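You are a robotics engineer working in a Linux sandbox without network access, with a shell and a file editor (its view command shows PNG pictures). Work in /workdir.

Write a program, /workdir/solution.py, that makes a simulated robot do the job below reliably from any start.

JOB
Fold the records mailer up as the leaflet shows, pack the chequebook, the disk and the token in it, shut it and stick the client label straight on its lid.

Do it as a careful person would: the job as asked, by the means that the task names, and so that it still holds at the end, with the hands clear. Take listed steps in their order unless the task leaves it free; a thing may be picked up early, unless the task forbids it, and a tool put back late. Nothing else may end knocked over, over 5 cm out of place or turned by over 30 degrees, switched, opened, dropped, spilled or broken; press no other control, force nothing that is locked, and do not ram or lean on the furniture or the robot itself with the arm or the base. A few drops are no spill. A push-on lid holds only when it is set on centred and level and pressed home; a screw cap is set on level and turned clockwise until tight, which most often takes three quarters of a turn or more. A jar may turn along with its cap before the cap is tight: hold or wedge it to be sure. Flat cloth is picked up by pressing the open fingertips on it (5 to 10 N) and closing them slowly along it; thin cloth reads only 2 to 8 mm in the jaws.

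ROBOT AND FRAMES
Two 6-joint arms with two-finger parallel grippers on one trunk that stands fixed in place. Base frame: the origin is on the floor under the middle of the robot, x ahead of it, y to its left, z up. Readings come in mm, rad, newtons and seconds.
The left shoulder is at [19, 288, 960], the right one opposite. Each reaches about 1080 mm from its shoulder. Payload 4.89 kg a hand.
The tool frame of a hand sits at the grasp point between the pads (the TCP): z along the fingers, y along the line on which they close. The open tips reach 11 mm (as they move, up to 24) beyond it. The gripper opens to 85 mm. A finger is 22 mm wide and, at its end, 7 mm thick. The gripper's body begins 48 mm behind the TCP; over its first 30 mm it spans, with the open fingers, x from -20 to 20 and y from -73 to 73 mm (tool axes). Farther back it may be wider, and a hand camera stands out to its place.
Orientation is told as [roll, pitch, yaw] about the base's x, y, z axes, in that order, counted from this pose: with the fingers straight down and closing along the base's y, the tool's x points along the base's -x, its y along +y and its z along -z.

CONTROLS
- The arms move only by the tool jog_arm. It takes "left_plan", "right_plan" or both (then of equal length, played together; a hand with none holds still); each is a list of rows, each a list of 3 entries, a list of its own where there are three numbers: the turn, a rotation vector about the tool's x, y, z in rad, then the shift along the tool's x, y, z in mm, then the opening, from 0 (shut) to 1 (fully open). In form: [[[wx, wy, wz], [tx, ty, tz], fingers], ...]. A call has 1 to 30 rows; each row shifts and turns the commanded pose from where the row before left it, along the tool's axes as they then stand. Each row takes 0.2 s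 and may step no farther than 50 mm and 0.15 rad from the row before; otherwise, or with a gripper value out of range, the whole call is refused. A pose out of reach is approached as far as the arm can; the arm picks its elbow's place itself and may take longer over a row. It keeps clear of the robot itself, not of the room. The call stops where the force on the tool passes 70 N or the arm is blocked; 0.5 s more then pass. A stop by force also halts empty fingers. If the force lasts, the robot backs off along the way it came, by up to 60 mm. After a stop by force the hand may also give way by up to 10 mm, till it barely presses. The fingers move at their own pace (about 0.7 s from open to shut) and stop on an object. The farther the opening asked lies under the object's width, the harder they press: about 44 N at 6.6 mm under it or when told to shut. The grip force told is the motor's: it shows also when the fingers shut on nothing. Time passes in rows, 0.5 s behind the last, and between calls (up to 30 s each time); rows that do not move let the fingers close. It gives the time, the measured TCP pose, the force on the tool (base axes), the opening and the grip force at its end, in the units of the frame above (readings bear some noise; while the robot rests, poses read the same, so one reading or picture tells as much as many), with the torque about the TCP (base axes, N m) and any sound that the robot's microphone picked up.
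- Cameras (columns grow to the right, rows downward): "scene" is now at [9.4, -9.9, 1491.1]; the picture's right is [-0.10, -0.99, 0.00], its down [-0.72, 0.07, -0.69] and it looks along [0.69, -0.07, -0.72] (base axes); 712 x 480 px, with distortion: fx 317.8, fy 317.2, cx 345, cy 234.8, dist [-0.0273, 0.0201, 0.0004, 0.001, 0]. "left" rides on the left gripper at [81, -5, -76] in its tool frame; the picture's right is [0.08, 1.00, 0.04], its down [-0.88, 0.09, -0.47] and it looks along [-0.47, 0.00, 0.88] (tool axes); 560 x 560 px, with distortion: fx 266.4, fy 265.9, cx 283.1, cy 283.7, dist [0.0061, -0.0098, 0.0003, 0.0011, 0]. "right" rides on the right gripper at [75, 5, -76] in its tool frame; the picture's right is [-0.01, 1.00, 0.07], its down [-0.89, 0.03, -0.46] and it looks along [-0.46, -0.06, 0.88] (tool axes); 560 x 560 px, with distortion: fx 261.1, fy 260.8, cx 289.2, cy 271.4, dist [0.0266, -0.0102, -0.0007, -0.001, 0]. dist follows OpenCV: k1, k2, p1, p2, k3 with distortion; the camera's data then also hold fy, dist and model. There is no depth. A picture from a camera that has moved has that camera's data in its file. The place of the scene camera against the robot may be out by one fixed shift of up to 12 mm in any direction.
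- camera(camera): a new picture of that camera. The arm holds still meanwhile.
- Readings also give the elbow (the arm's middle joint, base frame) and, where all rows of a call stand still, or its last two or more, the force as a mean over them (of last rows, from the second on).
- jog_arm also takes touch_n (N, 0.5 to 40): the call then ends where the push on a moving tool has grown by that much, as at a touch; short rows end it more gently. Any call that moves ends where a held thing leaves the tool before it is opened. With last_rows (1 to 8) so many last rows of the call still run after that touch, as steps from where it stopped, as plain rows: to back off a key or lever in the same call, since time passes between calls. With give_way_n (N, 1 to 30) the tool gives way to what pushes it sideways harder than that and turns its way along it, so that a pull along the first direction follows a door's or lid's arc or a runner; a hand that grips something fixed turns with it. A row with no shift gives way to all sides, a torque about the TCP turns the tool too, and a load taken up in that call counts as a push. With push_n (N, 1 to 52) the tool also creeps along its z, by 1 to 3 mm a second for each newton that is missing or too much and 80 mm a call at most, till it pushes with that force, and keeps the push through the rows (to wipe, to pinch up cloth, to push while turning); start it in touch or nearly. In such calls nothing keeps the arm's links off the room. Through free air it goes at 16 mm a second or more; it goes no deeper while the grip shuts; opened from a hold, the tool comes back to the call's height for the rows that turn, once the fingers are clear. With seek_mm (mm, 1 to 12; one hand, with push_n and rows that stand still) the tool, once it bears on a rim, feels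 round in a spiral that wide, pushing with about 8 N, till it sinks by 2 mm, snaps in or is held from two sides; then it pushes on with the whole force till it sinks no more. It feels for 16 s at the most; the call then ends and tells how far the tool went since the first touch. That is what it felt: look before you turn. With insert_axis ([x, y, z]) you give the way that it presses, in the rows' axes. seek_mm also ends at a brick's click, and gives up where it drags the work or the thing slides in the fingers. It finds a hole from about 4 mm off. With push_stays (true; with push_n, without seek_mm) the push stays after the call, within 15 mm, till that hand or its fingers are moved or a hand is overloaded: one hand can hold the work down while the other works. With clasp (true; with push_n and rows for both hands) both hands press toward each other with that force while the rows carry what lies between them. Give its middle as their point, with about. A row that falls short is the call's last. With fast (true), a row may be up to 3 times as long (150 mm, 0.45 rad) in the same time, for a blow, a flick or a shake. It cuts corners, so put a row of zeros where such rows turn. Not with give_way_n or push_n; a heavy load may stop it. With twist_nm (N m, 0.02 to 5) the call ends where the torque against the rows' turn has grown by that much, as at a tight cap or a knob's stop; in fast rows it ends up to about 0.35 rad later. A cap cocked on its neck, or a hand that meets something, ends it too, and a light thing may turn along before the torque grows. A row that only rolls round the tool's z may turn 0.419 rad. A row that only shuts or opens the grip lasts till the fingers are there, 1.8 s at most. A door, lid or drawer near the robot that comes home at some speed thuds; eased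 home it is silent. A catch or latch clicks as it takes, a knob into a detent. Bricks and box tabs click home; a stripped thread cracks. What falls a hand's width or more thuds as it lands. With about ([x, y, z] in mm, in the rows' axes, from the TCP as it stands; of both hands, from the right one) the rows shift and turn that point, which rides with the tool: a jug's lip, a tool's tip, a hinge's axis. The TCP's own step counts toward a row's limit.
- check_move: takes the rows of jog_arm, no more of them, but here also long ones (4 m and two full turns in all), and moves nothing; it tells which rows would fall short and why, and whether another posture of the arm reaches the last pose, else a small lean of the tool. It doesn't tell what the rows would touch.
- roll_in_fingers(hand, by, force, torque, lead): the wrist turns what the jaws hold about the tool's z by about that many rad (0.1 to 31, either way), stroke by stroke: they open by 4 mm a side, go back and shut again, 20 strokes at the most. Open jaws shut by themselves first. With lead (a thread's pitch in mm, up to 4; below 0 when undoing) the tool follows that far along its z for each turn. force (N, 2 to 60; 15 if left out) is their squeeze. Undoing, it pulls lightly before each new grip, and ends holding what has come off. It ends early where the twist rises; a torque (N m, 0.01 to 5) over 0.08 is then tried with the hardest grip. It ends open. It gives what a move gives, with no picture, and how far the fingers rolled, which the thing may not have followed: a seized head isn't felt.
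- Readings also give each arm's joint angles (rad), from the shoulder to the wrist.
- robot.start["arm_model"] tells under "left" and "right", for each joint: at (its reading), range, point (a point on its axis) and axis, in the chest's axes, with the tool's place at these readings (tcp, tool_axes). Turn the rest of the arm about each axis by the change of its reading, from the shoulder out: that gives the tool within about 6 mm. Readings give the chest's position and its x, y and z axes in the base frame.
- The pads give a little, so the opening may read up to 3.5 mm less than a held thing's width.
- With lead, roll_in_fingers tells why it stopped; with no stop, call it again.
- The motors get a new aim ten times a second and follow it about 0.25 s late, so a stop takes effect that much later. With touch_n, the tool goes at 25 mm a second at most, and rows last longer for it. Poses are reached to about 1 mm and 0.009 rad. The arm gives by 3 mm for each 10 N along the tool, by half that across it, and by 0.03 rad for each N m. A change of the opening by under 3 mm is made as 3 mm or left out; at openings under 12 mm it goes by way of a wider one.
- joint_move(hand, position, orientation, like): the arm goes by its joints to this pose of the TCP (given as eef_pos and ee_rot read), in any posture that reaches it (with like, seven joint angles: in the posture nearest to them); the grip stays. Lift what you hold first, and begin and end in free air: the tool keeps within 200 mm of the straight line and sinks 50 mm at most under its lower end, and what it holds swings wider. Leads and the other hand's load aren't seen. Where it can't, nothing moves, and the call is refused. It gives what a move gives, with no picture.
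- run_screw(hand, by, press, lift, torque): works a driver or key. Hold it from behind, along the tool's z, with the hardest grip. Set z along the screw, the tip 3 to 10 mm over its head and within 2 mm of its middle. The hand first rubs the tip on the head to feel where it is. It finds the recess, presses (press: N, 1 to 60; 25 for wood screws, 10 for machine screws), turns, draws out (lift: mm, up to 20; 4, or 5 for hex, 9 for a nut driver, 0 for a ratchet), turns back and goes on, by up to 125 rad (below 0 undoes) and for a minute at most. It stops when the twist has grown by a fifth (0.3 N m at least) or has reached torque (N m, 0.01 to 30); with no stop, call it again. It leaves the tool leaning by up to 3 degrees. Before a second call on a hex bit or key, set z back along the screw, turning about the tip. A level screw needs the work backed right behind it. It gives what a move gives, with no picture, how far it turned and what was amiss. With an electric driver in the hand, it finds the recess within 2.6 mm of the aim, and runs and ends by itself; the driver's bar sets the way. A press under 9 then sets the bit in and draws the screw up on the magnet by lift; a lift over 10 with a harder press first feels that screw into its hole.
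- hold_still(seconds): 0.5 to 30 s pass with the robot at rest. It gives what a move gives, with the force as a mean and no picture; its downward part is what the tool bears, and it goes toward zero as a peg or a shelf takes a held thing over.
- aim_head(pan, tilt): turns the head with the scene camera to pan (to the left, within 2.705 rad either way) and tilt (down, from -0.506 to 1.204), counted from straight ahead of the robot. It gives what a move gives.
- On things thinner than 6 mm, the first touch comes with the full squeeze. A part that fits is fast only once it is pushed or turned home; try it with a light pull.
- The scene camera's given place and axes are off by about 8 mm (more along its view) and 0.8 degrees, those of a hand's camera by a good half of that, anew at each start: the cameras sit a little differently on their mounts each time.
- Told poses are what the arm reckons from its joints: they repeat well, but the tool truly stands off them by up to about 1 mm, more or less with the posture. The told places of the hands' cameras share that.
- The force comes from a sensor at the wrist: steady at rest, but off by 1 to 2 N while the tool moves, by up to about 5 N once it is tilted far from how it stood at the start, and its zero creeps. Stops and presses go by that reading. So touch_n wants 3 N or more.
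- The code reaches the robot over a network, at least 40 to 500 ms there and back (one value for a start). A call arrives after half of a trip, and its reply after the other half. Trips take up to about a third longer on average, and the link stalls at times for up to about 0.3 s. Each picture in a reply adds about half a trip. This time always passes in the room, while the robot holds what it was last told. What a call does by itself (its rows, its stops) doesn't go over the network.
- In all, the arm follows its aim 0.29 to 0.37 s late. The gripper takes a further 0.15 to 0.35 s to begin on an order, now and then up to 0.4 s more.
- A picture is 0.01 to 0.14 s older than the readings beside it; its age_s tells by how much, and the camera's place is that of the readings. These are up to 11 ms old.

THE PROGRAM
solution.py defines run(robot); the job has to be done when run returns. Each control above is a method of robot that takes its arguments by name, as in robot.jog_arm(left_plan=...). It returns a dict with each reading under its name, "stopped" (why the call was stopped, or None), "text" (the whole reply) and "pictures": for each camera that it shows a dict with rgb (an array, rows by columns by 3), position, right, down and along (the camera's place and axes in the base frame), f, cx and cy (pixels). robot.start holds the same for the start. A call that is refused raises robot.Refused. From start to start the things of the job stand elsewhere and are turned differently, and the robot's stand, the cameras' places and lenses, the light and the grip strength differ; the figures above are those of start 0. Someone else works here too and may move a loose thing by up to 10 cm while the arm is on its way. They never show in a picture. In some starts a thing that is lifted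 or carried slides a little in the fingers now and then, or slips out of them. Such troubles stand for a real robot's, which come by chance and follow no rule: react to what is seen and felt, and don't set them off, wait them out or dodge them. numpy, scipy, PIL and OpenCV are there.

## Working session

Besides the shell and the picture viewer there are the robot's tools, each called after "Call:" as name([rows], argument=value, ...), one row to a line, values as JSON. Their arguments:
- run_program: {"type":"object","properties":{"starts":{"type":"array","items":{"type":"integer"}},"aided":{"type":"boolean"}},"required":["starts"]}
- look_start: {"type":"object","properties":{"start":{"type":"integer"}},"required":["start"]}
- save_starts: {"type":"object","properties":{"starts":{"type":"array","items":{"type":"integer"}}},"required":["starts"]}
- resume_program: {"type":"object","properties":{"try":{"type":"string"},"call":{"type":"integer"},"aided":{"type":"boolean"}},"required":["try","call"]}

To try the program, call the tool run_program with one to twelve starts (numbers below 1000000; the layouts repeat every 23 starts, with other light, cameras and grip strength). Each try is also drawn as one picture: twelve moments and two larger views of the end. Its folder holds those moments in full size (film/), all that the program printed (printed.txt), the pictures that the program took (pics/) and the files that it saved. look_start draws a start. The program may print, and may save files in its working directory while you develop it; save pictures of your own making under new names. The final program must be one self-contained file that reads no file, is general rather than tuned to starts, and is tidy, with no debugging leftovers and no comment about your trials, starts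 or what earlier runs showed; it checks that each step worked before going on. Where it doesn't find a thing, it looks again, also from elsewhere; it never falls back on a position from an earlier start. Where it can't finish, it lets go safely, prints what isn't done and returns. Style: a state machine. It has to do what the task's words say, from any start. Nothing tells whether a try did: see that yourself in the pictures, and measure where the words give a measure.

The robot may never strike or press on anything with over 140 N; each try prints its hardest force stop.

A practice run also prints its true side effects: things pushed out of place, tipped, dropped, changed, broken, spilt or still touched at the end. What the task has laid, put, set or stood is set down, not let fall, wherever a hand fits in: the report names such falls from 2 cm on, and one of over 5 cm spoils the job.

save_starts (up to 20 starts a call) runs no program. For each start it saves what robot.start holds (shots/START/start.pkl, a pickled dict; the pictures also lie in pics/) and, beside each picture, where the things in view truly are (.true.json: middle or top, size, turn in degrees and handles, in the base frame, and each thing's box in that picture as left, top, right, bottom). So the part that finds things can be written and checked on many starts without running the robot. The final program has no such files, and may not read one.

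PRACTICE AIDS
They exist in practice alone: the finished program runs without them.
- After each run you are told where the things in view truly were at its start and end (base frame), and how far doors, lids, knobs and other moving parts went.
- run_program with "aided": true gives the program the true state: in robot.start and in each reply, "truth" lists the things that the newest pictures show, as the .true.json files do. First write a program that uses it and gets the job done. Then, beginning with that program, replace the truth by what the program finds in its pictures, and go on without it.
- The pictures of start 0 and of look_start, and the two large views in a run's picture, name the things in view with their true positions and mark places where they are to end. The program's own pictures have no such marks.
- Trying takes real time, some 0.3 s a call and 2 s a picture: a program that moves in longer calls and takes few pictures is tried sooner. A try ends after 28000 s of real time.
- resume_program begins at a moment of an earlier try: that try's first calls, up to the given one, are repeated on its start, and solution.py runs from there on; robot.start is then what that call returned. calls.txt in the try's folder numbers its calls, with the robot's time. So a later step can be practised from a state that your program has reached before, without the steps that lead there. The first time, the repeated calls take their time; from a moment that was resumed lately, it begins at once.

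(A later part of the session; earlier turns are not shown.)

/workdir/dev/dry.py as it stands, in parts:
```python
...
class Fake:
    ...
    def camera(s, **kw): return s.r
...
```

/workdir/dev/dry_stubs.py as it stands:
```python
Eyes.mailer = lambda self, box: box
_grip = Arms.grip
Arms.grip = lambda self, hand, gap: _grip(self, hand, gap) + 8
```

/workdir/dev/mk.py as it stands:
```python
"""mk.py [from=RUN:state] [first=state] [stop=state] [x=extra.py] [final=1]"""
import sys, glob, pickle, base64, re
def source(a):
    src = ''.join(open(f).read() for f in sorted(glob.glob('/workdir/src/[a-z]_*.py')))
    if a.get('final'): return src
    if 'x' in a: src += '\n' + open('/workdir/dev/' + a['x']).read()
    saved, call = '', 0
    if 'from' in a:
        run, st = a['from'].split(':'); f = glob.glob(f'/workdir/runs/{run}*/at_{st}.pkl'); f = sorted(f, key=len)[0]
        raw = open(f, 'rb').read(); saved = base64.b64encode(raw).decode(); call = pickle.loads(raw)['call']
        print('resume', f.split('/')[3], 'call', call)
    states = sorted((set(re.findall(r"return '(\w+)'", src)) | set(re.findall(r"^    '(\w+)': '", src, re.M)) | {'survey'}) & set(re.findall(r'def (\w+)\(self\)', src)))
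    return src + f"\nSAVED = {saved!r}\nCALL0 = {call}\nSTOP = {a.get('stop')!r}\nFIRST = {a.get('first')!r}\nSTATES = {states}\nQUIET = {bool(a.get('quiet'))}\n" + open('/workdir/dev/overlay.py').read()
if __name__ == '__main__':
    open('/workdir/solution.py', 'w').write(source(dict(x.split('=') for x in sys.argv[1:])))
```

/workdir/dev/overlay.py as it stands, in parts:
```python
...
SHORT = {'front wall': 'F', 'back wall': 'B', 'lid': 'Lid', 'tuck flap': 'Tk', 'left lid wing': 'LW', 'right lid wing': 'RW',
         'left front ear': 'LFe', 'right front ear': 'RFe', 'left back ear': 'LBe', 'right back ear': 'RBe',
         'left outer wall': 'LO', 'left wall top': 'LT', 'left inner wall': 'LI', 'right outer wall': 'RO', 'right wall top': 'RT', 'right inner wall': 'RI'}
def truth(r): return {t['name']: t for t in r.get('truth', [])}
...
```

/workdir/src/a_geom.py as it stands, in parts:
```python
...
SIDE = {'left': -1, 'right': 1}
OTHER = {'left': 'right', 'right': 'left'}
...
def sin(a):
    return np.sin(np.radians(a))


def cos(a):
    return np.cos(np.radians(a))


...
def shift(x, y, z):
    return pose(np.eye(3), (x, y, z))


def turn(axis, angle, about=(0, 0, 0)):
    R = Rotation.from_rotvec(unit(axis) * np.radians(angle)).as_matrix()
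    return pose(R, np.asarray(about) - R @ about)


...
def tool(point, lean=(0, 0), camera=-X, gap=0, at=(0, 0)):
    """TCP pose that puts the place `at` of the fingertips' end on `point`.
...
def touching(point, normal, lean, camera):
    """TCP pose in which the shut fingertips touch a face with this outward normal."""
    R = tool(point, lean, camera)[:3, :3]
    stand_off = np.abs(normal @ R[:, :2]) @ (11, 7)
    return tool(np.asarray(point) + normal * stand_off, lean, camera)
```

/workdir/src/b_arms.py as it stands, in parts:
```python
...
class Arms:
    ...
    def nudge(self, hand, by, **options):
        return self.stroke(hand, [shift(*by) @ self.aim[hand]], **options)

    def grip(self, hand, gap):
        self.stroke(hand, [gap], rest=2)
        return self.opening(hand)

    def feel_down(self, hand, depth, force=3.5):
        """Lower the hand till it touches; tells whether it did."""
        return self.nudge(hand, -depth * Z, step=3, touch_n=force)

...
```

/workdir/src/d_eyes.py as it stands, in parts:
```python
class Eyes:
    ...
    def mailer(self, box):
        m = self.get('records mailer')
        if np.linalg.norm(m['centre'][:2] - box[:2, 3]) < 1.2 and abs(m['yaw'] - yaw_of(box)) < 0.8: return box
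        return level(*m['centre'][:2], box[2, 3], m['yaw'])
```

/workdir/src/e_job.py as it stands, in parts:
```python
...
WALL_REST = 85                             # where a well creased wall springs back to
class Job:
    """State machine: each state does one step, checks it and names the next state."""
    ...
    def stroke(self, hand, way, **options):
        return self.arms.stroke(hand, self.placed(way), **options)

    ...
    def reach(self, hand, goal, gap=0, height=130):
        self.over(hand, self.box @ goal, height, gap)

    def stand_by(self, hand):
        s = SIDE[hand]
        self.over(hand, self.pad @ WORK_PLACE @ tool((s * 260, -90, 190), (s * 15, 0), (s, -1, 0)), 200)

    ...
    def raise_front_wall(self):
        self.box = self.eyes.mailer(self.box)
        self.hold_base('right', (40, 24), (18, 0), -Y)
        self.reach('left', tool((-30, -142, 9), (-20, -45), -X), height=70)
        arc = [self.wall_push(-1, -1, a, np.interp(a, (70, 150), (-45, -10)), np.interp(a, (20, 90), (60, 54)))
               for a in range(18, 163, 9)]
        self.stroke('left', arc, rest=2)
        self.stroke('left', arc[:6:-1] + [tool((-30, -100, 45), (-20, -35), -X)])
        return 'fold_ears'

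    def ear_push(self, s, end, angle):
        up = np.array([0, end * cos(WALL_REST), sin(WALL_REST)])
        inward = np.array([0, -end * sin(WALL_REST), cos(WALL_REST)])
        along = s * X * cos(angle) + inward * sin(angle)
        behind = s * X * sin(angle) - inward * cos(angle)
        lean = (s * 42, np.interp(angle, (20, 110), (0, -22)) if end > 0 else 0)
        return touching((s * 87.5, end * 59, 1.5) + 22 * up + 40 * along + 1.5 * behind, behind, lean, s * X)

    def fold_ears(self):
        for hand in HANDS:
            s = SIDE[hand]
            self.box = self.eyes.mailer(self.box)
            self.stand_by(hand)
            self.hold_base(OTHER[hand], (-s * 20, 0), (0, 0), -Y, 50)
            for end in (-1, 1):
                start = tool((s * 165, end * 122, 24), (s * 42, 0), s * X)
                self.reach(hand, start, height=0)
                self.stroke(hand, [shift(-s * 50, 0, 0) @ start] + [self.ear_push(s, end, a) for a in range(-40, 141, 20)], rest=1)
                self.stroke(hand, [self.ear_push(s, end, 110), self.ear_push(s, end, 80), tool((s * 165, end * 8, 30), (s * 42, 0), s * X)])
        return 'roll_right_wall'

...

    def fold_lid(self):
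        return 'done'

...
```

```bash
cd /workdir && python3 - <<'E'
s=open('src/e_job.py').read()
a=s.index("    def fold_ears("); b=s.index("    def fold_lid(")
s=s[:a]+'''    def on_front_wall(self, hand, angle, sunk=0):
        s = SIDE[hand]
        return shift(0, 0, -sunk) @ turn(X, 90 - angle, (0, -59, 1.5)) @ tool((s * 35, -59, 30), (s * 20, 0), s * X, 3)

    def fold_ears(self, hand):
        s = SIDE[hand]
        for end in (-1, 1):
            start = tool((s * 165, end * 122, 24), (s * 42, 0), s * X)
            self.reach(hand, start, height=0)
            self.stroke(hand, [shift(-s * 50, 0, 0) @ start] + [self.ear_push(s, end, a) for a in range(-40, 141, 20)], rest=1)
            self.stroke(hand, [self.ear_push(s, end, 110), self.ear_push(s, end, 80), tool((s * 165, end * 8, 30), (s * 42, 0), s * X)])

    def side_point(self, s, folds, radius):
        """A point on the back of an inner wall, and the normal there, with the side's three creases at `folds`."""
        angles = np.cumsum([*folds, -90])
        ways = np.column_stack([s * cos(angles), 0 * angles, sin(angles)])
        return np.array([s * 90.8, 0, 1.5]) + (69.2, 7.3, radius, 1.5) @ ways, ways[3]

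    def side_push(self, s, folds, radius, lean, gap):
        """The upper finger behind the inner wall."""
        point, normal = self.side_point(s, folds, radius)
        edge = 7 if normal @ (-s * cos(lean), 0, sin(lean)) < 0 else 0
        return tool(point, (s * lean, 0), -Y, gap, (0, s * (gap / 2 + edge)))

    def raise_side(self, hand):
        """Turn the ears in, tip the box for the fingers to get under its side, and raise that against the ears."""
        s, holder = SIDE[hand], OTHER[hand]
        self.stand_by(hand)
        self.box = self.eyes.mailer(self.box)
        self.reach(holder, self.on_front_wall(holder, WALL_REST), 30)
        self.arms.grip(holder, 0)
        self.stroke(holder, [self.on_front_wall(holder, 80, sunk=4)])
        self.fold_ears(hand)
        self.stroke(holder, [turn(Y, -s * 7, (-s * 91, 0, 0)) @ self.on_front_wall(holder, 80)])
        under = [tool((s * x, 0, z), (s * 48, 0), -Y) for x, z in ((255, 9), (226, 9), (222, 20))]
        self.reach(hand, under[0])
        self.stroke(hand, under)
        self.stroke(holder, [self.on_front_wall(holder, 80, sunk=4)])
        arc = [self.side_push(s, (a, 9, 9), 54, 48, 0) for a in range(16, 89, 12)]
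        self.stroke(hand, arc)
        self.stroke(hand, arc[:0:-1] + [shift(s * 40, 0, 0) @ arc[1]], step=40)

    def raise_right_side(self):
        self.stand_by('left')
        self.raise_side('right')
        self.arms.nudge('left', 4 * Z)
        self.arms.grip('left', 25)
        return 'raise_left_side'

    def raise_left_side(self):
        self.raise_side('left')
        return 'square_walls'

    def square_walls(self):
        """Pinch the left back ear and turn it down, which stands the back wall upright."""
        arms = self.arms

        def on_ear(wall):
            return turn(X, wall - 90, (0, 59, 1.5)) @ tool((-87.5, 32, 28), (0, -20), -Y, 3)
        self.reach('left', on_ear(76), 34, height=150)
        arms.grip('left', 0)
        for wall in range(80, 97, 4):
            self.stroke('left', [on_ear(wall)])
        self.stroke('left', [shift(0, 0, -4) @ on_ear(89)])
        self.stroke('right', [self.on_front_wall('right', 90)])
        arms.grip('right', 25)
        return 'roll_right_wall'

    def roll_over(self, hand):
        """Lay the side over the ears, then shut the jaws on it with each fingertip staying at its place on the card."""
        s = SIDE[hand]
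        self.reach(hand, shift(s * 40, 0, 0) @ self.side_push(s, (36, 0, 0), 56, 48, 80), 80, height=170)
        self.stroke(hand, [self.side_push(s, (36, 0, 0), 56, 48, 80)]
                    + [self.side_push(s, (a, 9, 9), 56, np.interp(a, (50, 90), (48, 36)), 80) for a in range(42, 91, 12)])
        self.stroke(hand, [self.side_push(s, (90, a, 9), 56 - a / 20, 36, 80) for a in range(21, 82, 12)], step=10)
        for a in range(10, 91, 10):
            inner, _ = self.side_point(s, (90, 90, a), 52 - a / 20)
            outer = np.array([s * 92.5, 0, 23.2])
            dx, _, dz = inner - outer
            gap = np.hypot(dx, dz)
            self.stroke(hand, [gap, tool((inner + outer) / 2, (np.degrees(np.arctan(-dz / dx)), 0), -Y, gap)], step=3)
        return self.arms.grip(hand, 0)

    def roll_right_wall(self):
        self.roll_over('right')
        return 'roll_left_wall'

    def roll_left_wall(self):
        self.arms.nudge('left', 4 * Z)
        self.arms.grip('left', 25)
        self.box = self.eyes.mailer(self.box)
        self.roll_over('left')
        self.arms.grip('left', 25)
        self.stand_by('left')
        return 'fold_lid'

'''+s[b:]
s=s.replace("return 'fold_ears'","return 'raise_right_side'")
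s=s.replace("""        up = np.array([0, end * cos(WALL_REST), sin(WALL_REST)])
        inward = np.array([0, -end * sin(WALL_REST), cos(WALL_REST)])""","""        up = np.array([0, end * cos(80), sin(80)])
        inward = np.array([0, -end * sin(80), cos(80)])""")
open('src/e_job.py','w').write(s)
E
python3 dev/dry.py; python3 dev/mk.py from=022:fold_ears first=raise_right_side stop=roll_left_wall
```

```text
5 TROUBLE ik; 1 TROUBLE ik; 19 TROUBLE ik; 20 TROUBLE ik; 
stretch left raise_back_wall:12 3 starts; worst 0.22@6 0.25@3 0.3@0
IKFAIL left pick:3<clear_space:4 4 starts; worst -187@1 -94@19 -90@20
near clear_space:7 2 starts; worst 97@22 130@7
near roll_over:12<roll_right_wall:1 2 starts; worst 116@22 123@7
near roll_left_wall:1 2 starts; worst 115@22 122@7
near roll_over:3<roll_left_wall:4 2 starts; worst 117@22 124@7
near roll_over:12<roll_left_wall:4 2 starts; worst 137@22 144@7
near stand_by:2<roll_left_wall:6 2 starts; worst 137@22 144@7
stretch left pick:3<clear_space:4 1 starts; worst 0.29@20
resume 022_start0 call 49
```

Call:
resume_program(try="022_start0", call=49, aided=true)

```text
start 0: the program ran to its end; ended at 271 s after 64 calls; force stops 0; side effects: records left back ear is still touched; records right side is still touched; records right inner is still touched; picture: runs/028_start0/film.png
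truly, at the start (base frame, mm): records mailer middle [799.0, -316.0, 738.0], turned -46.0 degrees; chequebook middle [737.0, -42.0, 744.0], turned 91.0 degrees; records mailer inside top [802.0, -313.0, 740.0], turned -46.0 degrees; disk middle [522.0, -40.0, 743.0], turned 8.0 degrees; token middle [807.0, 28.0, 745.0], turned 142.0 degrees; client label middle [1080.0, -372.0, 807.0], turned -40.0 degrees; records mailer left front ear middle [654.0, -298.0, 738.0], turned to -0.0 degrees (shut 90.0, open 0.0); records mailer front wall middle [733.0, -380.0, 738.0], turned to 0.0 degrees (shut 90.0, open 0.0); records mailer left wall top middle [686.0, -198.0, 738.0], turned to -0.0 degrees (shut 90.0, open 0.0); records mailer left outer wall middle [712.0, -225.0, 738.0], turned to -0.0 degrees (shut 90.0, open 0.0); records mailer left inner wall middle [660.0, -172.0, 738.0], turned to -0.0 degrees (shut 90.0, open 0.0); records mailer right front ear middle [813.0, -461.0, 738.0], turned to -0.0 degrees (shut 90.0, open 0.0)
truly, at the end (base frame, mm): records mailer middle [659.0, -112.0, 738.0], turned -86.0 degrees; chequebook middle [420.0, 73.0, 740.0], turned -176.0 degrees; records mailer inside top [663.0, -111.0, 740.0], turned -86.0 degrees; disk middle [359.0, -39.0, 740.0], turned 6.0 degrees; token middle [409.0, -120.0, 741.0], turned -175.0 degrees; client label middle [1080.0, -372.0, 807.0], turned -40.0 degrees; records mailer right inner wall middle [666.0, -196.0, 777.0], turned to 122.4 degrees (shut 90.0, open 0.0); records mailer right outer wall middle [666.0, -202.0, 773.0], turned to 90.4 degrees (shut 90.0, open 0.0); records mailer left back ear middle [689.0, -22.0, 775.0], turned to 89.8 degrees (shut 90.0, open 0.0);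 records mailer right wall top middle [666.0, -199.0, 809.0], turned to 57.0 degrees (shut 90.0, open 0.0); records mailer right front ear middle [628.0, -202.0, 775.0], turned to 90.0 degrees (shut 90.0, open 0.0); records mailer left outer wall middle [650.0, 8.0, 758.0], turned to 33.4 degrees (shut 90.0, open 0.0); records mailer left front ear middle [612.0, -19.0, 775.0], turned to 71.7 degrees (shut 90.0, open 0.0); records mailer left inner wall middle [645.0, 69.0, 800.0], turned to 1.2 degrees (shut 90.0, open 0.0); records mailer back wall middle [722.0, -107.0, 773.0], turned to 82.4 degrees (shut 90.0, open 0.0); records mailer left lid wing middle [741.0, 0.0, 860.0], turned to 0.5 degrees (shut 90.0, open 0.0)
truly, parts that move: records mailer left front ear turns from 90 (shut) to 0 (open) degrees: -0 at the start, -39.3 to 137.2 on the way, 71.7 at the end; records mailer front wall turns from 90 (shut) to 0 (open) degrees: 0 at the start, 0 to 89.8 on the way, 78.1 at the end; records mailer left wall top turns from 90 (shut) to 0 (open) degrees: -0 at the start, -0.4 to 7.2 on the way, 1.1 at the end; records mailer left outer wall turns from 90 (shut) to 0 (open) degrees: -0 at the start, -8.4 to 89.2 on the way, 33.4 at the end; records mailer left inner wall turns from 90 (shut) to 0 (open) degrees: -0 at the start, -0 to 6.5 on the way, 1.2 at the end; records mailer right front ear turns from 90 (shut) to 0 (open) degrees: -0 at the start, -39.2 to 134.3 on the way, 90 at the end; records mailer back wall turns from 90 (shut) to 0 (open) degrees: 80.8 at the start, 67.6 to 88 on the way, 82.4 at the end; records mailer right back ear turns from 90 (shut) to 0 (open) degrees: -35.9 at the start, -35.9 to 137.5 on the way, 89.9 at the end
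0 t0) B=77 LFe=96 RFe=69 LBe=136 
81 fold_ears:6 L -165,8,30 F4,0,-1 g0.0 M(1,1,0 y0 t0) LFe=70 LBe=69 
82 raise_sid:9 R 39,-64,35 F-1,-2,5 g2.9 M(1,0,11 y0 t7) LO=-8 
83 raise_sid:11 L -255,-0,9 F5,0,-2 g0.0 M(1,0,12 y0 t7) B=72 LO=-2 
84 raise_sid:12 L -222,0,20 F4,0,-1 g0.0 LO=1 
85 raise_sid:13 R 36,-63,29 F1,-1,14 g3.1 M(0,0,0 y0 t0) LO=11 LT=6 LI=5 
86 raise_sid:15 L -84,-0,126 F3,0,-1 g0.0 M(0,0,1 y0 t0) LFe=89 LBe=89 LO=89 LT=7 LI=6 
87 raise_sid:16 L -241,-0,71 F4,1,-2 g0.0 M(0,0,0 y0 t0) B=68 LFe=74 LO=41 LT=1 LI=1 
== square_walls call 87 t=223
88 square_wa:6 L -89,39,31 F0,0,-2 g35.2 B=69 LBe=87 LO=39 
89 square_wa:6 L -87,38,38 F0,-1,-1 g34.0 LFe=73 LBe=75 
90 square_wa:7 L -88,39,37 F-3,0,0 g2.9 LBe=90 LO=37 
91 square_wa:9 L -88,37,36 F-3,1,-1 g2.9 M(1,0,1 y0 t0) B=72 LFe=72 LO=35 RO=32 
92 square_wa:9 L -87,34,34 F-2,1,0 g2.9 M(1,0,0 y0 t0) B=77 
93 square_wa:9 L -87,32,32 F0,-3,0 g2.9 M(1,0,1 y0 t0) B=80 
94 square_wa:9 L -87,30,31 F-2,-1,1 g2.9 M(1,1,1 y-1 t0) B=84 RBe=75 LO=34 
95 square_wa:9 L -87,29,29 F-1,-1,1 g2.9 B=88 RBe=81 
96 square_wa:10 L -87,32,31 F-3,-2,5 g2.9 M(1,1,0 y-1 t0) B=82 RBe=72 
97 square_wa:11 R 35,-59,29 F0,-2,11 g3.1 F=90 LFe=85 RFe=84 
98 square_wa:12 R 35,-59,30 F-1,-1,-1 g24.8 M(1,1,1 y-1 t0) F=84 LFe=76 RFe=75 
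== roll_right_wall call 98 t=240
99 roll_over:3 R 268,3,35 F-1,0,0 g80.4 M(2,1,1 y0 t0) 
100 roll_over:3 R 270,-0,43 F-1,0,0 g80.4 M(4,4,1 y2 t0) LBe=88 
101 roll_over:4 R 112,1,104 F0,0,-1 g80.4 M(3,4,1 y2 t0) LFe=70 RFe=88 RBe=88 RO=84 RT=21 RI=10 
102 roll_over:6 R 64,-0,51 F2,-1,2 g80.8 M(3,4,0 y1 t0) F=78 RFe=97 RBe=90 RO=90 RT=66 RI=24 
103 roll_over:12 R 64,-1,45 F4,-2,5 g72.8 M(2,3,0 y1 t0) RT=68 RI=32 
104 roll_over:12 R 65,0,40 F5,-3,3 g64.0 M(2,4,0 y1 t0) LBe=89 RT=65 RI=47 
105 roll_over:12 R 67,-1,36 F1,-1,0 g57.6 M(1,3,0 y1 t0) RFe=95 RT=63 RI=58 right hand): the held thing left the tool;
106 roll_over:12 R 66,-0,36 F3,-2,2 g57.6 
107 roll_over:12 R 69,-0,32 F2,-1,0 g52.0 RFe=89 RO=88 RT=59 RI=72 
108 roll_over:12 R 72,1,30 F3,-2,2 g43.9 M(1,4,0 y1 t0) RT=57 RI=83 
109 roll_over:12 R 76,0,27 F3,-2,2 g34.8 M(0,3,0 y0 t0) RI=94 
110 roll_over:12 R 80,0,26 F3,-2,3 g25.9 RO=89 RT=54 RI=106 
111 roll_over:12 R 83,0,25 F0,-1,3 g20.8 M(1,3,0 y1 t0) RI=112 
112 roll_over:12 R 87,-0,25 F0,0,3 g12.4 M(1,3,0 y0 t0) RT=53 RI=122 
113 roll_over:13 R 88,-0,24 F3,-1,3 g9.2 LFe=72 RT=57 
== roll_left_wall call 113 t=271
END F=78 B=82 Lid=-15 RFe=89 LBe=89 RBe=90 LFe=72 LO=34 RO=89 RT=57 RI=122 LT=1 LI=1
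```

```bash
cd /workdir && sed -n 1,34p runs/028_start0/printed.txt | cut -c1-140; cat > dev/x1.py <<'E'
def x1(self):
    a = self.arms
    a.grip('right', 13)
    for _ in range(3): a.nudge('right', -3 * Z)
    a.grip('right', 8.4)
    def on_ear(wall):
        return turn(X, wall - 90, (0, 59, 1.5)) @ tool((-87.5, 32, 28), (0, -20), -Y, 3)
    self.stroke('left', [on_ear(98)])
    a.grip('left', 25)
    self.reach('left', tool((20, -100, 55), (-20, -45), -X), 0, 150)
    for ang in (80, 88, 92, 96):
        along = np.array([0, -cos(ang), sin(ang)]); behind = np.array([0, -sin(ang), -cos(ang)])
        self.stroke('left', [touching((40, -59, 1.5) + 52 * along + 1.5 * behind, behind, (-20, -45), -X)])
    self.stroke('left', [tool((20, -90, 60), (-20, -45), -X), tool((20, -80, 95), (-30, -35), -X), tool((50, -44, 92), (-52, -15), -Y)])
    self.stroke('left', [touching((90, -42, 80), Z, (-52, -15), -Y)])
    self.arms.robot.camera(camera='left')
    a.feel_down('left', 12)
    a.nudge('left', -4 * Z)
    a.grip('right', 13)
    a.nudge('left', -4 * Z)
    a.nudge('left', -4 * Z)
    a.nudge('left', 20 * Z)
    a.grip('right', 30)
    return 'done'
Job.x1 = x1
E
python3 dev/mk.py from=028:roll_left_wall first=x1 x=x1.py
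```

```text
== raise_right_side call 49 t=129
50 stand_by:2 L -258,-89,190 F2,-1,0 g0.0 M(0,-1,0 y0 t0) F=86 B=81 Lid=-15 RFe=-39 LBe=-36 RBe=-36 
51 stand_by:2 R 39,20,10 F-1,0,-1 g0.0 M(0,-2,0 y0 t0) 
52 stand_by:2 R 261,-90,191 F-1,0,0 g0.0 LFe=-39 
53 raise_sid:5 L -35,-62,31 F2,0,-1 g30.0 M(0,0,0 y0 t0) 
54 raise_sid:6 L -35,-62,31 F2,0,-1 g2.9 F=85 
55 raise_sid:7 L -35,-65,31 F1,0,7 g2.9 M(0,0,1 y0 t0) F=80 
56 fold_ears:4 R 165,-121,24 F-1,0,0 g0.0 M(0,-1,1 y0 t0) RFe=-37 LBe=-33 
57 fold_ears:5 R 64,-27,29 F0,0,0 g0.0 M(0,-1,0 y0 t0) RFe=134 RBe=-33 
58 fold_ears:6 R 166,-6,31 F0,-1,0 g0.0 RFe=69 
59 fold_ears:4 R 164,121,24 F-1,-1,0 g0.0 
60 fold_ears:5 R 62,31,28 F1,-3,0 g0.0 M(-1,-1,1 y0 t0) B=79 RFe=95 RBe=138 
61 fold_ears:6 R 165,8,30 F-1,0,0 g0.0 RFe=69 RBe=70 
62 raise_sid:9 L -38,-65,35 F6,-3,7 g2.9 M(-1,-1,11 y0 t6) F=82 LO=6 RO=-5 
63 raise_sid:11 R 255,-0,9 F-1,-1,0 g0.0 M(-2,-1,11 y0 t6) LBe=-30 RO=-2 
64 raise_sid:12 R 222,-0,20 F0,0,-1 g0.0 RO=3 
65 raise_sid:13 L -35,-64,29 F4,-4,12 g3.1 M(-1,0,1 y0 t0) F=80 LO=1 RO=11 RT=6 RI=5 
66 raise_sid:15 R 85,0,126 F0,-1,1 g0.0 M(0,1,1 y0 t1) B=75 RFe=89 RBe=89 RO=89 RT=7 RI=6 
67 raise_sid:16 R 241,1,71 F-1,-1,0 g0.0 RFe=74 LBe=-28 RO=40 RT=1 RI=1 
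68 raise_rig:3 L -35,-63,29 F3,-3,9 g2.9 
69 raise_rig:4 L -35,-63,30 F3,0,-1 g24.8 M(0,1,1 y-1 t0) 
== raise_left_side call 69 t=179
70 stand_by:2 L -260,-88,187 F2,0,-1 g24.8 RBe=70 
71 stand_by:2 L -259,-88,189 F2,-1,-1 g24.8 
72 raise_sid:5 R 36,-61,31 F0,-1,0 g30.0 M(0,0,1 y0 t0) 
73 raise_sid:6 R 36,-61,30 F-1,-1,-1 g3.1 F=85 RFe=78 RO=36 
74 raise_sid:7 R 36,-63,29 F-1,-2,8 g2.9 M(1,1,1 y0 t1) F=80 RFe=73 
75 fold_ears:4 L -166,-124,24 F4,1,-1 g0.0 
76 fold_ears:4 L -165,-121,24 F3,0,-1 g0.0 
77 fold_ears:5 L -64,-28,29 F3,1,-1 g0.0 M(2,1,1 y0 t1) LFe=137 RO=35 
78 fold_ears:6 L -165,-7,31 F3,0,-2 g0.0 M(1,1,1 y0 t1) LFe=70 RFe=71 RO=33 
79 fold_ears:4 L -165,122,24 F4,0,-1 g0.0 
80 fold_ears:5 L -62,31,28 F4,0,-1 g0.0 M(1,1,1 y0 t0) B=77 LFe=96 RFe=69 LBe=136 
81 fold_ears:6 L -165,8,30 F4,0,-1 g0.0 M(1,1,0 y0 t0) LFe=70 LBe=69 
resume 028_start0 call 113
```

Call:
resume_program(try="028_start0", call=113, aided=true)

```text
start 0: the program ran to its end; ended at 308 s after 23 calls; force stops 0; side effects: records right inner is still touched; picture: runs/029_start0/film.png
truly, at the start (base frame, mm): records mailer middle [799.0, -316.0, 738.0], turned -46.0 degrees; chequebook middle [737.0, -42.0, 744.0], turned 91.0 degrees; records mailer inside top [802.0, -313.0, 740.0], turned -46.0 degrees; disk middle [522.0, -40.0, 743.0], turned 8.0 degrees; token middle [807.0, 28.0, 745.0], turned 142.0 degrees; client label middle [1080.0, -372.0, 807.0], turned -40.0 degrees; records mailer left front ear middle [654.0, -298.0, 738.0], turned to -0.0 degrees (shut 90.0, open 0.0); records mailer front wall middle [733.0, -380.0, 738.0], turned to 0.0 degrees (shut 90.0, open 0.0); records mailer left wall top middle [686.0, -198.0, 738.0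], turned to -0.0 degrees (shut 90.0, open 0.0); records mailer left outer wall middle [712.0, -225.0, 738.0], turned to -0.0 degrees (shut 90.0, open 0.0); records mailer left inner wall middle [660.0, -172.0, 738.0], turned to -0.0 degrees (shut 90.0, open 0.0); records mailer right front ear middle [813.0, -461.0, 738.0], turned to -0.0 degrees (shut 90.0, open 0.0)
truly, at the end (base frame, mm): records mailer middle [659.0, -114.0, 738.0], turned -86.0 degrees; chequebook middle [420.0, 73.0, 740.0], turned -176.0 degrees; records mailer inside top [663.0, -114.0, 740.0], turned -86.0 degrees; disk middle [359.0, -39.0, 740.0], turned 6.0 degrees; token middle [409.0, -120.0, 741.0], turned -175.0 degrees; client label middle [1080.0, -372.0, 807.0], turned -40.0 degrees; records mailer right outer wall middle [666.0, -205.0, 773.0], turned to 89.4 degrees (shut 90.0, open 0.0); records mailer right inner wall middle [665.0, -192.0, 778.0], turned to 108.5 degrees (shut 90.0, open 0.0); records mailer right front ear middle [631.0, -204.0, 773.0], turned to 89.5 degrees (shut 90.0, open 0.0); records mailer right wall top middle [666.0, -202.0, 809.0], turned to 58.5 degrees (shut 90.0, open 0.0); records mailer front wall middle [599.0, -119.0, 773.0], turned to 87.2 degrees (shut 90.0, open 0.0); records mailer back wall middle [723.0, -109.0, 773.0], turned to 82.3 degrees (shut 90.0, open 0.0); records mailer lid middle [750.0, -107.0, 860.0], turned to -15.7 degrees (shut 90.0, open 0.0); records mailer left front ear middle [618.0, -25.0, 773.0], turned to 80.4 degrees (shut 90.0, open 0.0); records mailer left outer wall middle [650.0, 6.0, 757.0], turned to 32.6 degrees (shut 90.0, open 0.0); blue desk pad middle [865.0, -248.0, 735.0], turned -40.0 degrees
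truly, parts that move: records mailer left front ear turns from 90 (shut) to 0 (open) degrees: -0 at the start, -39.3 to 137.2 on the way, 80.4 at the end; records mailer front wall turns from 90 (shut) to 0 (open) degrees: 0 at the start, 0 to 89.8 on the way, 87.2 at the end; records mailer left wall top turns from 90 (shut) to 0 (open) degrees: -0 at the start, -0.4 to 7.2 on the way, 1.1 at the end; records mailer left outer wall turns from 90 (shut) to 0 (open) degrees: -0 at the start, -8.4 to 89.2 on the way, 32.6 at the end; records mailer left inner wall turns from 90 (shut) to 0 (open) degrees: -0 at the start, -0 to 6.5 on the way, 1.2 at the end; records mailer right front ear turns from 90 (shut) to 0 (open) degrees: -0 at the start, -39.2 to 134.3 on the way, 89.5 at the end; records mailer back wall turns from 90 (shut) to 0 (open) degrees: 80.8 at the start, 67.6 to 90.9 on the way, 82.3 at the end; records mailer right back ear turns from 90 (shut) to 0 (open) degrees: -35.9 at the start, -35.9 to 137.5 on the way, 89.4 at the end
114 x1:2 R 89,-0,25 F-2,1,0 g13.2 M(2,3,0 y1 t0) LFe=72 RFe=90 LBe=89 RBe=90 LO=33 RO=90 RT=56 RI=119 
115 x1:3 R 88,0,22 F1,0,4 g13.7 
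116 x1:3 R 87,0,19 F0,0,3 g13.2 
117 x1:3 R 87,1,16 F2,0,5 g13.7 M(1,3,0 y1 t0) 
118 x1:4 R 89,0,15 F3,-1,4 g9.2 M(0,3,0 y0 t0) RT=60 
119 x1:7 L -88,28,27 F0,0,0 g2.9 M(1,3,0 y0 t0) right hand): the held thing left the tool;
120 x1:7 L -88,28,27 F-1,-1,5 g3.1 
121 x1:8 L -88,28,27 F1,0,0 g24.8 LBe=86 
122 x1:9 L 20,-99,54 F2,-1,0 g0.0 F=82 B=91 Lid=-16 
123 x1:12 L 40,-76,50 F2,0,0 g0.0 
124 x1:12 L 40,-70,51 F2,-3,0 g0.0 M(1,4,1 y0 t0) 
125 x1:12 L 40,-67,52 F0,-6,1 g0.0 M(2,6,1 y-1 t1) LFe=74 RT=61 
126 x1:12 L 39,-62,52 F1,-5,1 g0.0 M(1,6,1 y-1 t1) F=87 LFe=80 
127 x1:13 L 49,-43,90 F4,-1,-1 g0.0 M(1,3,1 y0 t0) 
128 x1:14 L 90,-41,84 F4,0,-1 g0.0 
130 x1:16 L 90,-41,79 F5,0,-1 g0.0 M(1,3,0 y0 t0) left hand): the force on the tool changed 
131 x1:17 L 90,-41,79 F5,-1,5 g0.0 
132 x1:18 R 89,-0,14 F-1,0,0 g12.8 B=83 RT=63 RI=115 
133 x1:19 L 90,-41,78 F4,-1,11 g0.0 RT=67 RI=111 
134 x1:20 L 90,-41,77 F3,-1,18 g0.0 RT=69 RI=109 
135 x1:21 L 90,-41,86 F4,0,-2 g0.0 M(3,3,0 y0 t0) RT=65 RI=111 
136 x1:22 R 89,-0,15 F-1,0,1 g30.0 RT=58 RI=108 
END LFe=80 RFe=90 LBe=86 RBe=90 LO=33 RO=90 RT=58 RI=108 F=87 B=83 Lid=-16
```

```bash
cd /workdir && cat > dev/x1.py <<'E'
def x1(self):
    a = self.arms
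    def show():
        d = truth(a.robot.camera(camera='right'))
        print('   ', ' '.join(f"{v}={d['records mailer '+k]['now']}" for k, v in SHORT.items() if 'records mailer '+k in d))
    a.grip('right', 13.5)
    a.grip('right', 9.8)
    a.grip('left', 25)
    self.reach('left', tool((50, -44, 92), (-52, -15), -Y), 0, 150)
    self.stroke('left', [touching((88, -42, 78), Z, (-52, -15), -Y)])
    show()
    a.feel_down('left', 12)
    for _ in range(5): a.nudge('left', -3.5 * Z)
    show(); a.robot.camera(camera='left')
    a.nudge('left', 35 * Z)
    a.grip('right', 30)
    show()
    return 'done'
Job.x1 = x1
E
python3 dev/mk.py from=028:roll_left_wall first=x1 x=x1.py
```

```text
resume 028_start0 call 113
```

Call:
resume_program(try="028_start0", call=113, aided=true)

```text
start 0: the program ran to its end; ended at 292 s after 17 calls; force stops 0; side effects: records right inner is still touched; picture: runs/030_start0/film.png
truly, at the start (base frame, mm): records mailer middle [799.0, -316.0, 738.0], turned -46.0 degrees; chequebook middle [737.0, -42.0, 744.0], turned 91.0 degrees; records mailer inside top [802.0, -313.0, 740.0], turned -46.0 degrees; disk middle [522.0, -40.0, 743.0], turned 8.0 degrees; token middle [807.0, 28.0, 745.0], turned 142.0 degrees; client label middle [1080.0, -372.0, 807.0], turned -40.0 degrees; records mailer left front ear middle [654.0, -298.0, 738.0], turned to -0.0 degrees (shut 90.0, open 0.0); records mailer front wall middle [733.0, -380.0, 738.0], turned to 0.0 degrees (shut 90.0, open 0.0); records mailer left wall top middle [686.0, -198.0, 738.0], turned to -0.0 degrees (shut 90.0, open 0.0); records mailer left outer wall middle [712.0, -225.0, 738.0], turned to -0.0 degrees (shut 90.0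, open 0.0); records mailer left inner wall middle [660.0, -172.0, 738.0], turned to -0.0 degrees (shut 90.0, open 0.0); records mailer right front ear middle [813.0, -461.0, 738.0], turned to -0.0 degrees (shut 90.0, open 0.0)
truly, at the end (base frame, mm): records mailer middle [659.0, -114.0, 738.0], turned -86.0 degrees; chequebook middle [420.0, 73.0, 740.0], turned -176.0 degrees; records mailer inside top [663.0, -114.0, 740.0], turned -86.0 degrees; disk middle [359.0, -39.0, 740.0], turned 6.0 degrees; token middle [409.0, -120.0, 741.0], turned -175.0 degrees; client label middle [1080.0, -372.0, 807.0], turned -40.0 degrees; records mailer right inner wall middle [665.0, -190.0, 779.0], turned to 107.8 degrees (shut 90.0, open 0.0); records mailer right outer wall middle [666.0, -205.0, 773.0], turned to 89.3 degrees (shut 90.0, open 0.0); records mailer right wall top middle [666.0, -203.0, 809.0], turned to 55.9 degrees (shut 90.0, open 0.0); records mailer right front ear middle [629.0, -204.0, 775.0], turned to 89.4 degrees (shut 90.0, open 0.0); records mailer front wall middle [596.0, -119.0, 772.0], turned to 82.3 degrees (shut 90.0, open 0.0); records mailer back wall middle [723.0, -109.0, 773.0], turned to 82.3 degrees (shut 90.0, open 0.0); records mailer right lid wing middle [758.0, -212.0, 860.0], turned to 0.1 degrees (shut 90.0, open 0.0); records mailer lid middle [750.0, -107.0, 860.0], turned to -15.7 degrees (shut 90.0, open 0.0); records mailer left front ear middle [613.0, -22.0, 775.0], turned to 73.0 degrees (shut 90.0, open 0.0); records mailer left outer wall middle [650.0, 6.0, 757.0], turned to 32.2 degrees (shut 90.0, open 0.0)
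truly, parts that move: records mailer left front ear turns from 90 (shut) to 0 (open) degrees: -0 at the start, -0 to 73 on the way, 73 at the end; records mailer front wall turns from 90 (shut) to 0 (open) degrees: 0 at the start, 0 to 82.3 on the way, 82.3 at the end; records mailer left wall top turns from 90 (shut) to 0 (open) degrees: -0 at the start, -0 to 1.1 on the way, 1.1 at the end; records mailer left outer wall turns from 90 (shut) to 0 (open) degrees: -0 at the start, -0 to 33.4 on the way, 32.2 at the end; records mailer left inner wall turns from 90 (shut) to 0 (open) degrees: -0 at the start, -0 to 1.2 on the way, 1.2 at the end; records mailer right front ear turns from 90 (shut) to 0 (open) degrees: -0 at the start, -0 to 90 on the way, 89.4 at the end; records mailer right inner wall turns from 90 (shut) to 0 (open) degrees: 122.4 at the start, 107.8 to 122.4 on the way, 107.8 at the end; records mailer right outer wall turns from 90 (shut) to 0 (open) degrees: 90.4 at the start, 89.3 to 90.4 on the way, 89.3 at the end
114 x1:5 R 89,-0,25 F-2,1,0 g13.2 M(2,3,0 y1 t0) LFe=72 RFe=90 LBe=89 RBe=90 LO=33 RO=90 RT=56 RI=119 
115 x1:6 R 89,-0,24 F1,0,0 g9.2 M(1,3,0 y0 t0) RT=59 
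116 x1:7 L -88,32,32 F1,-1,0 g24.8 M(0,3,1 y0 t0) LBe=78 
117 x1:8 L 51,-44,93 F4,0,-2 g0.0 M(1,3,0 y0 t0) F=82 B=82 Lid=-16 LBe=74 
118 x1:9 L 88,-42,86 F4,1,-2 g0.0 
    F=81.7 B=82.3 Lid=-15.7 LFe=72.6 RFe=90.0 LBe=73.5 RBe=90.0 RO=90.3 RT=60.0 RI=119.6
120 x1:11 L 88,-42,80 F5,0,-1 g0.0 left hand): the force on the tool changed 
121 x1:12 L 88,-42,80 F4,0,4 g0.0 
122 x1:12 L 89,-42,79 F4,-1,10 g0.0 
123 x1:12 L 89,-41,79 F4,-1,15 g0.0 RT=61 
124 x1:12 L 89,-42,78 F3,-1,21 g0.0 RT=62 RI=117 
125 x1:12 L 88,-42,77 F3,-2,27 g0.0 RT=65 RI=115 
    F=82.2 B=82.3 Lid=-15.7 LFe=72.9 RFe=89.7 LBe=73.1 RBe=89.7 RO=90.1 RT=64.8 RI=115.1
128 x1:14 L 89,-42,97 F4,0,-3 g0.0 M(0,3,0 y0 t0) 
129 x1:15 R 88,-0,25 F-1,0,1 g29.5 M(3,3,0 y0 t0) RT=56 RI=108 
    F=82.3 B=82.3 Lid=-15.7 RW=0.1 LFe=73.0 RFe=89.4 LO=32.2 RO=89.3 RT=55.9 RI=107.8
END LFe=72 RFe=90 LBe=74 RBe=90 LO=33 RO=90 RT=56 RI=108 F=82 B=82 Lid=-16
```

```bash
cd /workdir && ls runs/030_start0/pics | tail -12; python3 - <<'E'
import cv2, numpy as np, glob
fs=sorted(glob.glob('runs/030_start0/pics/1*.png'))
print(fs)
ims=[(255*(cv2.imread(f)/255.)**0.6).astype(np.uint8) for f in fs[1:3]]
cv2.imwrite('tmp/a.png',np.hstack([cv2.resize(i[130:450,120:440],None,fx=2,fy=2,interpolation=cv2.INTER_CUBIC) for i in ims]))
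E
```

```text
156_right.json
156_right.png
164_right.json
164_right.png
165_left.json
165_left.png
168_right.json
168_right.png
['runs/030_start0/pics/156_right.png', 'runs/030_start0/pics/164_right.png', 'runs/030_start0/pics/165_left.png', 'runs/030_start0/pics/168_right.png']
```

View /workdir/tmp/a.png

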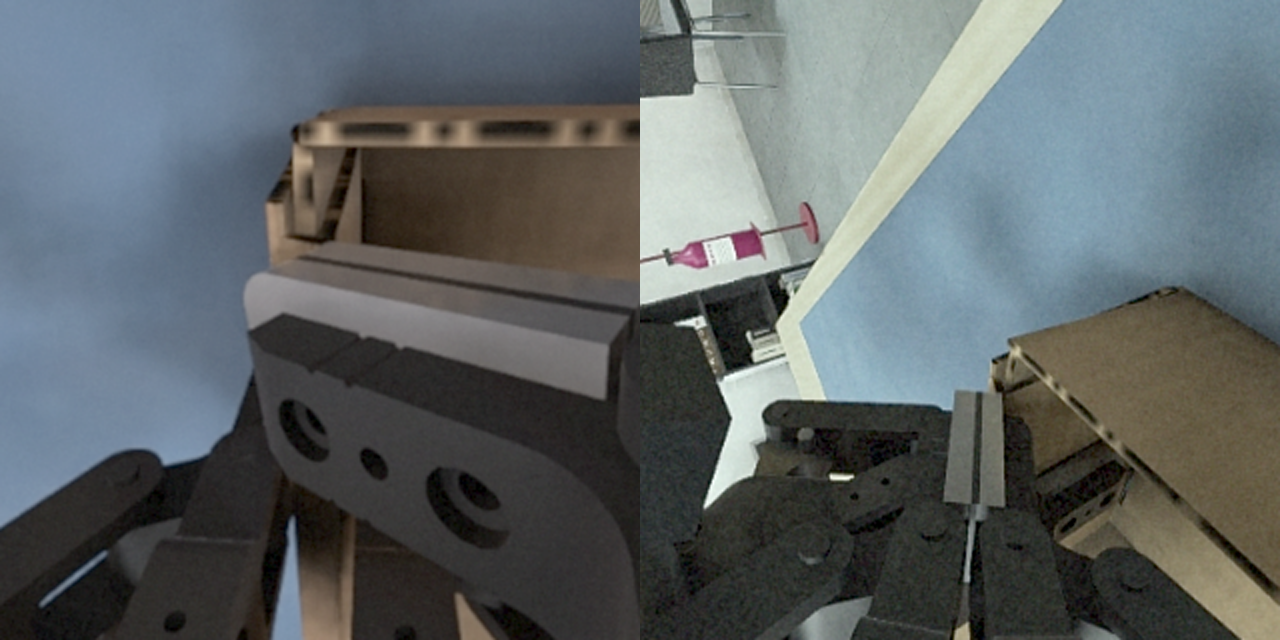

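```bash
cd /workdir && cat > dev/x1.py <<'E'
def x1(self):
    a = self.arms
    def show():
        d = truth(a.robot.camera(camera='right'))
        print('   ', ' '.join(f"{v}={d['records mailer '+k]['now']}" for k, v in SHORT.items() if 'records mailer '+k in d))
    def on_ear(wall):
        return turn(X, wall - 90, (0, 59, 1.5)) @ tool((-87.5, 32, 28), (0, -20), -Y, 3)
    a.nudge('right', -4 * Z)
    self.stroke('left', [on_ear(98)])
    a.grip('left', 25)
    self.reach('left', tool((20, -100, 55), (-20, -45), -X), 0, 150)
    for ang in (80, 92, 98, 104):
        self.stroke('left', [touching((40, -60.5 + (ang - 90) * 0.9, 53), -Y, (-20, -45), -X)])
    self.stroke('left', [tool((20, -90, 60), (-20, -45), -X), tool((20, -80, 95), (-30, -35), -X), tool((50, -44, 92), (-52, -15), -Y), touching((88, -42, 78), Z, (-52, -15), -Y)])
    show()
    a.feel_down('left', 12)
    for _ in range(4): a.nudge('left', -5 * Z)
    show()
    a.grip('right', 12.5)
    a.grip('right', 9)
    show()
    a.nudge('left', 35 * Z)
    a.grip('right', 30)
    show()
    return 'done'
Job.x1 = x1
E
python3 dev/mk.py from=028:roll_left_wall first=x1 x=x1.py
```

```text
resume 028_start0 call 113
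```

Call:
resume_program(try="028_start0", call=113, aided=true)

```text
start 0: the program ran to its end; ended at 303 s after 22 calls; force stops 0; side effects: none; picture: runs/031_start0/film.png
truly, at the start (base frame, mm): records mailer middle [799.0, -316.0, 738.0], turned -46.0 degrees; chequebook middle [737.0, -42.0, 744.0], turned 91.0 degrees; records mailer inside top [802.0, -313.0, 740.0], turned -46.0 degrees; disk middle [522.0, -40.0, 743.0], turned 8.0 degrees; token middle [807.0, 28.0, 745.0], turned 142.0 degrees; client label middle [1080.0, -372.0, 807.0], turned -40.0 degrees; records mailer left front ear middle [654.0, -298.0, 738.0], turned to -0.0 degrees (shut 90.0, open 0.0); records mailer front wall middle [733.0, -380.0, 738.0], turned to 0.0 degrees (shut 90.0, open 0.0); records mailer left wall top middle [686.0, -198.0, 738.0], turned to -0.0 degrees (shut 90.0, open 0.0); records mailer left outer wall middle [712.0, -225.0, 738.0], turned to -0.0 degrees (shut 90.0, open 0.0); records mailer left inner wall middle [660.0, -172.0, 738.0], turned to -0.0 degrees (shut 90.0, open 0.0); records mailer right front ear middle [813.0, -461.0, 738.0], turned to -0.0 degrees (shut 90.0, open 0.0)
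truly, at the end (base frame, mm): records mailer middle [663.0, -110.0, 738.0], turned -86.0 degrees; chequebook middle [420.0, 73.0, 740.0], turned -176.0 degrees; records mailer inside top [667.0, -110.0, 740.0], turned -86.0 degrees; disk middle [359.0, -39.0, 740.0], turned 6.0 degrees; token middle [409.0, -120.0, 741.0], turned -175.0 degrees; client label middle [1080.0, -372.0, 807.0], turned -40.0 degrees; records mailer right inner wall middle [669.0, -194.0, 775.0], turned to 99.6 degrees (shut 90.0, open 0.0); records mailer right outer wall middle [669.0, -201.0, 773.0], turned to 89.7 degrees (shut 90.0, open 0.0); records mailer right wall top middle [669.0, -197.0, 808.0], turned to 79.7 degrees (shut 90.0, open 0.0); records mailer right front ear middle [635.0, -200.0, 772.0], turned to 89.5 degrees (shut 90.0, open 0.0); records mailer right back ear middle [703.0, -195.0, 773.0], turned to 89.5 degrees (shut 90.0, open 0.0); records mailer front wall middle [603.0, -114.0, 773.0], turned to 88.2 degrees (shut 90.0, open 0.0); records mailer back wall middle [724.0, -106.0, 773.0], turned to 86.5 degrees (shut 90.0, open 0.0); records mailer lid middle [745.0, -104.0, 862.0], turned to -15.7 degrees (shut 90.0, open 0.0); records mailer left front ear middle [623.0, -21.0, 772.0], turned to 81.9 degrees (shut 90.0, open 0.0); records mailer left back ear middle [692.0, -15.0, 773.0], turned to 79.1 degrees (shut 90.0, open 0.0)
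truly, parts that move: records mailer left front ear turns from 90 (shut) to 0 (open) degrees: -0 at the start, -0 to 82.9 on the way, 81.9 at the end; records mailer front wall turns from 90 (shut) to 0 (open) degrees: 0 at the start, 0 to 88.8 on the way, 88.2 at the end; records mailer left wall top turns from 90 (shut) to 0 (open) degrees: -0 at the start, -0 to 1.1 on the way, 1.1 at the end; records mailer left outer wall turns from 90 (shut) to 0 (open) degrees: -0 at the start, -0 to 33.4 on the way, 33.4 at the end; records mailer left inner wall turns from 90 (shut) to 0 (open) degrees: -0 at the start, -0 to 1.2 on the way, 1.2 at the end; records mailer right front ear turns from 90 (shut) to 0 (open) degrees: -0 at the start, -0 to 90 on the way, 89.5 at the end; records mailer right inner wall turns from 90 (shut) to 0 (open) degrees: 122.4 at the start, 99.4 to 122.4 on the way, 99.6 at the end; records mailer right outer wall turns from 90 (shut) to 0 (open) degrees: 90.4 at the start, 89.7 to 90.4 on the way, 89.7 at the end
114 x1:7 R 88,-0,24 F2,-3,12 g9.2 M(1,3,0 y0 t0) LFe=72 RFe=90 LBe=90 RBe=90 LO=33 RO=90 RT=58 RI=122 
115 x1:8 L -89,32,31 F-4,7,13 g3.1 M(0,3,0 y1 t0) 
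116 x1:9 L -87,28,24 F1,0,0 g24.8 LBe=79 
117 x1:10 L 21,-100,55 F3,-1,0 g0.0 M(0,3,0 y0 t0) F=82 B=84 Lid=-16 LBe=76 RT=59 RI=120 
118 x1:12 L 40,-76,53 F2,0,0 g0.0 M(0,4,0 y0 t0) 
119 x1:12 L 40,-68,52 F1,-8,-1 g0.0 M(-1,6,1 y0 t0) 
120 x1:12 L 40,-65,52 F-1,-14,1 g0.0 M(1,8,1 y-1 t0) LFe=74 
121 x1:12 L 40,-59,53 F-1,-12,2 g0.0 M(1,10,1 y-1 t0) F=87 LFe=80 RT=61 RI=119 
122 x1:13 L 88,-41,85 F4,0,-2 g0.0 M(-1,7,0 y0 t0) F=89 LFe=83 
    F=88.8 B=83.8 Lid=-15.7 LFe=82.9 RFe=89.9 LBe=75.2 RBe=89.9 RO=90.3 RT=60.9 RI=118.8
124 x1:15 L 88,-41,79 F5,0,-1 g0.0 left hand): the force on the tool changed 
125 x1:16 L 88,-41,79 F4,-1,7 g0.0 
126 x1:16 L 88,-41,78 F5,-1,15 g0.0 
127 x1:16 L 89,-41,77 F5,-2,24 g0.0 
128 x1:16 L 89,-41,77 F4,-3,31 g0.0 M(-1,6,0 y0 t0) 
    F=88.8 B=83.8 Lid=-15.7 LFe=82.8 RFe=89.9 LBe=75.2 RBe=89.9 RO=90.3 RT=61.6 RI=118.1
130 x1:18 R 87,2,24 F-1,0,0 g12.0 B=86 LBe=79 RT=80 RI=99  heard: click, click
131 x1:19 R 87,2,24 F0,0,0 g9.6 
    F=88.2 B=86.4 Lid=-15.7 LFe=81.9 RFe=89.6 LBe=78.9 RBe=89.6 RO=90.0 RT=80.9 RI=99.4
133 x1:21 L 89,-41,95 F4,1,-2 g0.0 
134 x1:22 R 87,3,25 F0,0,0 g30.4 M(-1,7,0 y0 t0) 
    F=88.2 B=86.5 Lid=-15.7 LFe=81.9 RFe=89.5 LBe=79.1 RBe=89.5 RO=89.7 RT=79.7 RI=99.6
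END LFe=83 RFe=90 LBe=79 RBe=90 LO=33 RO=90 RT=80 RI=99 F=89 B=86 Lid=-16
```

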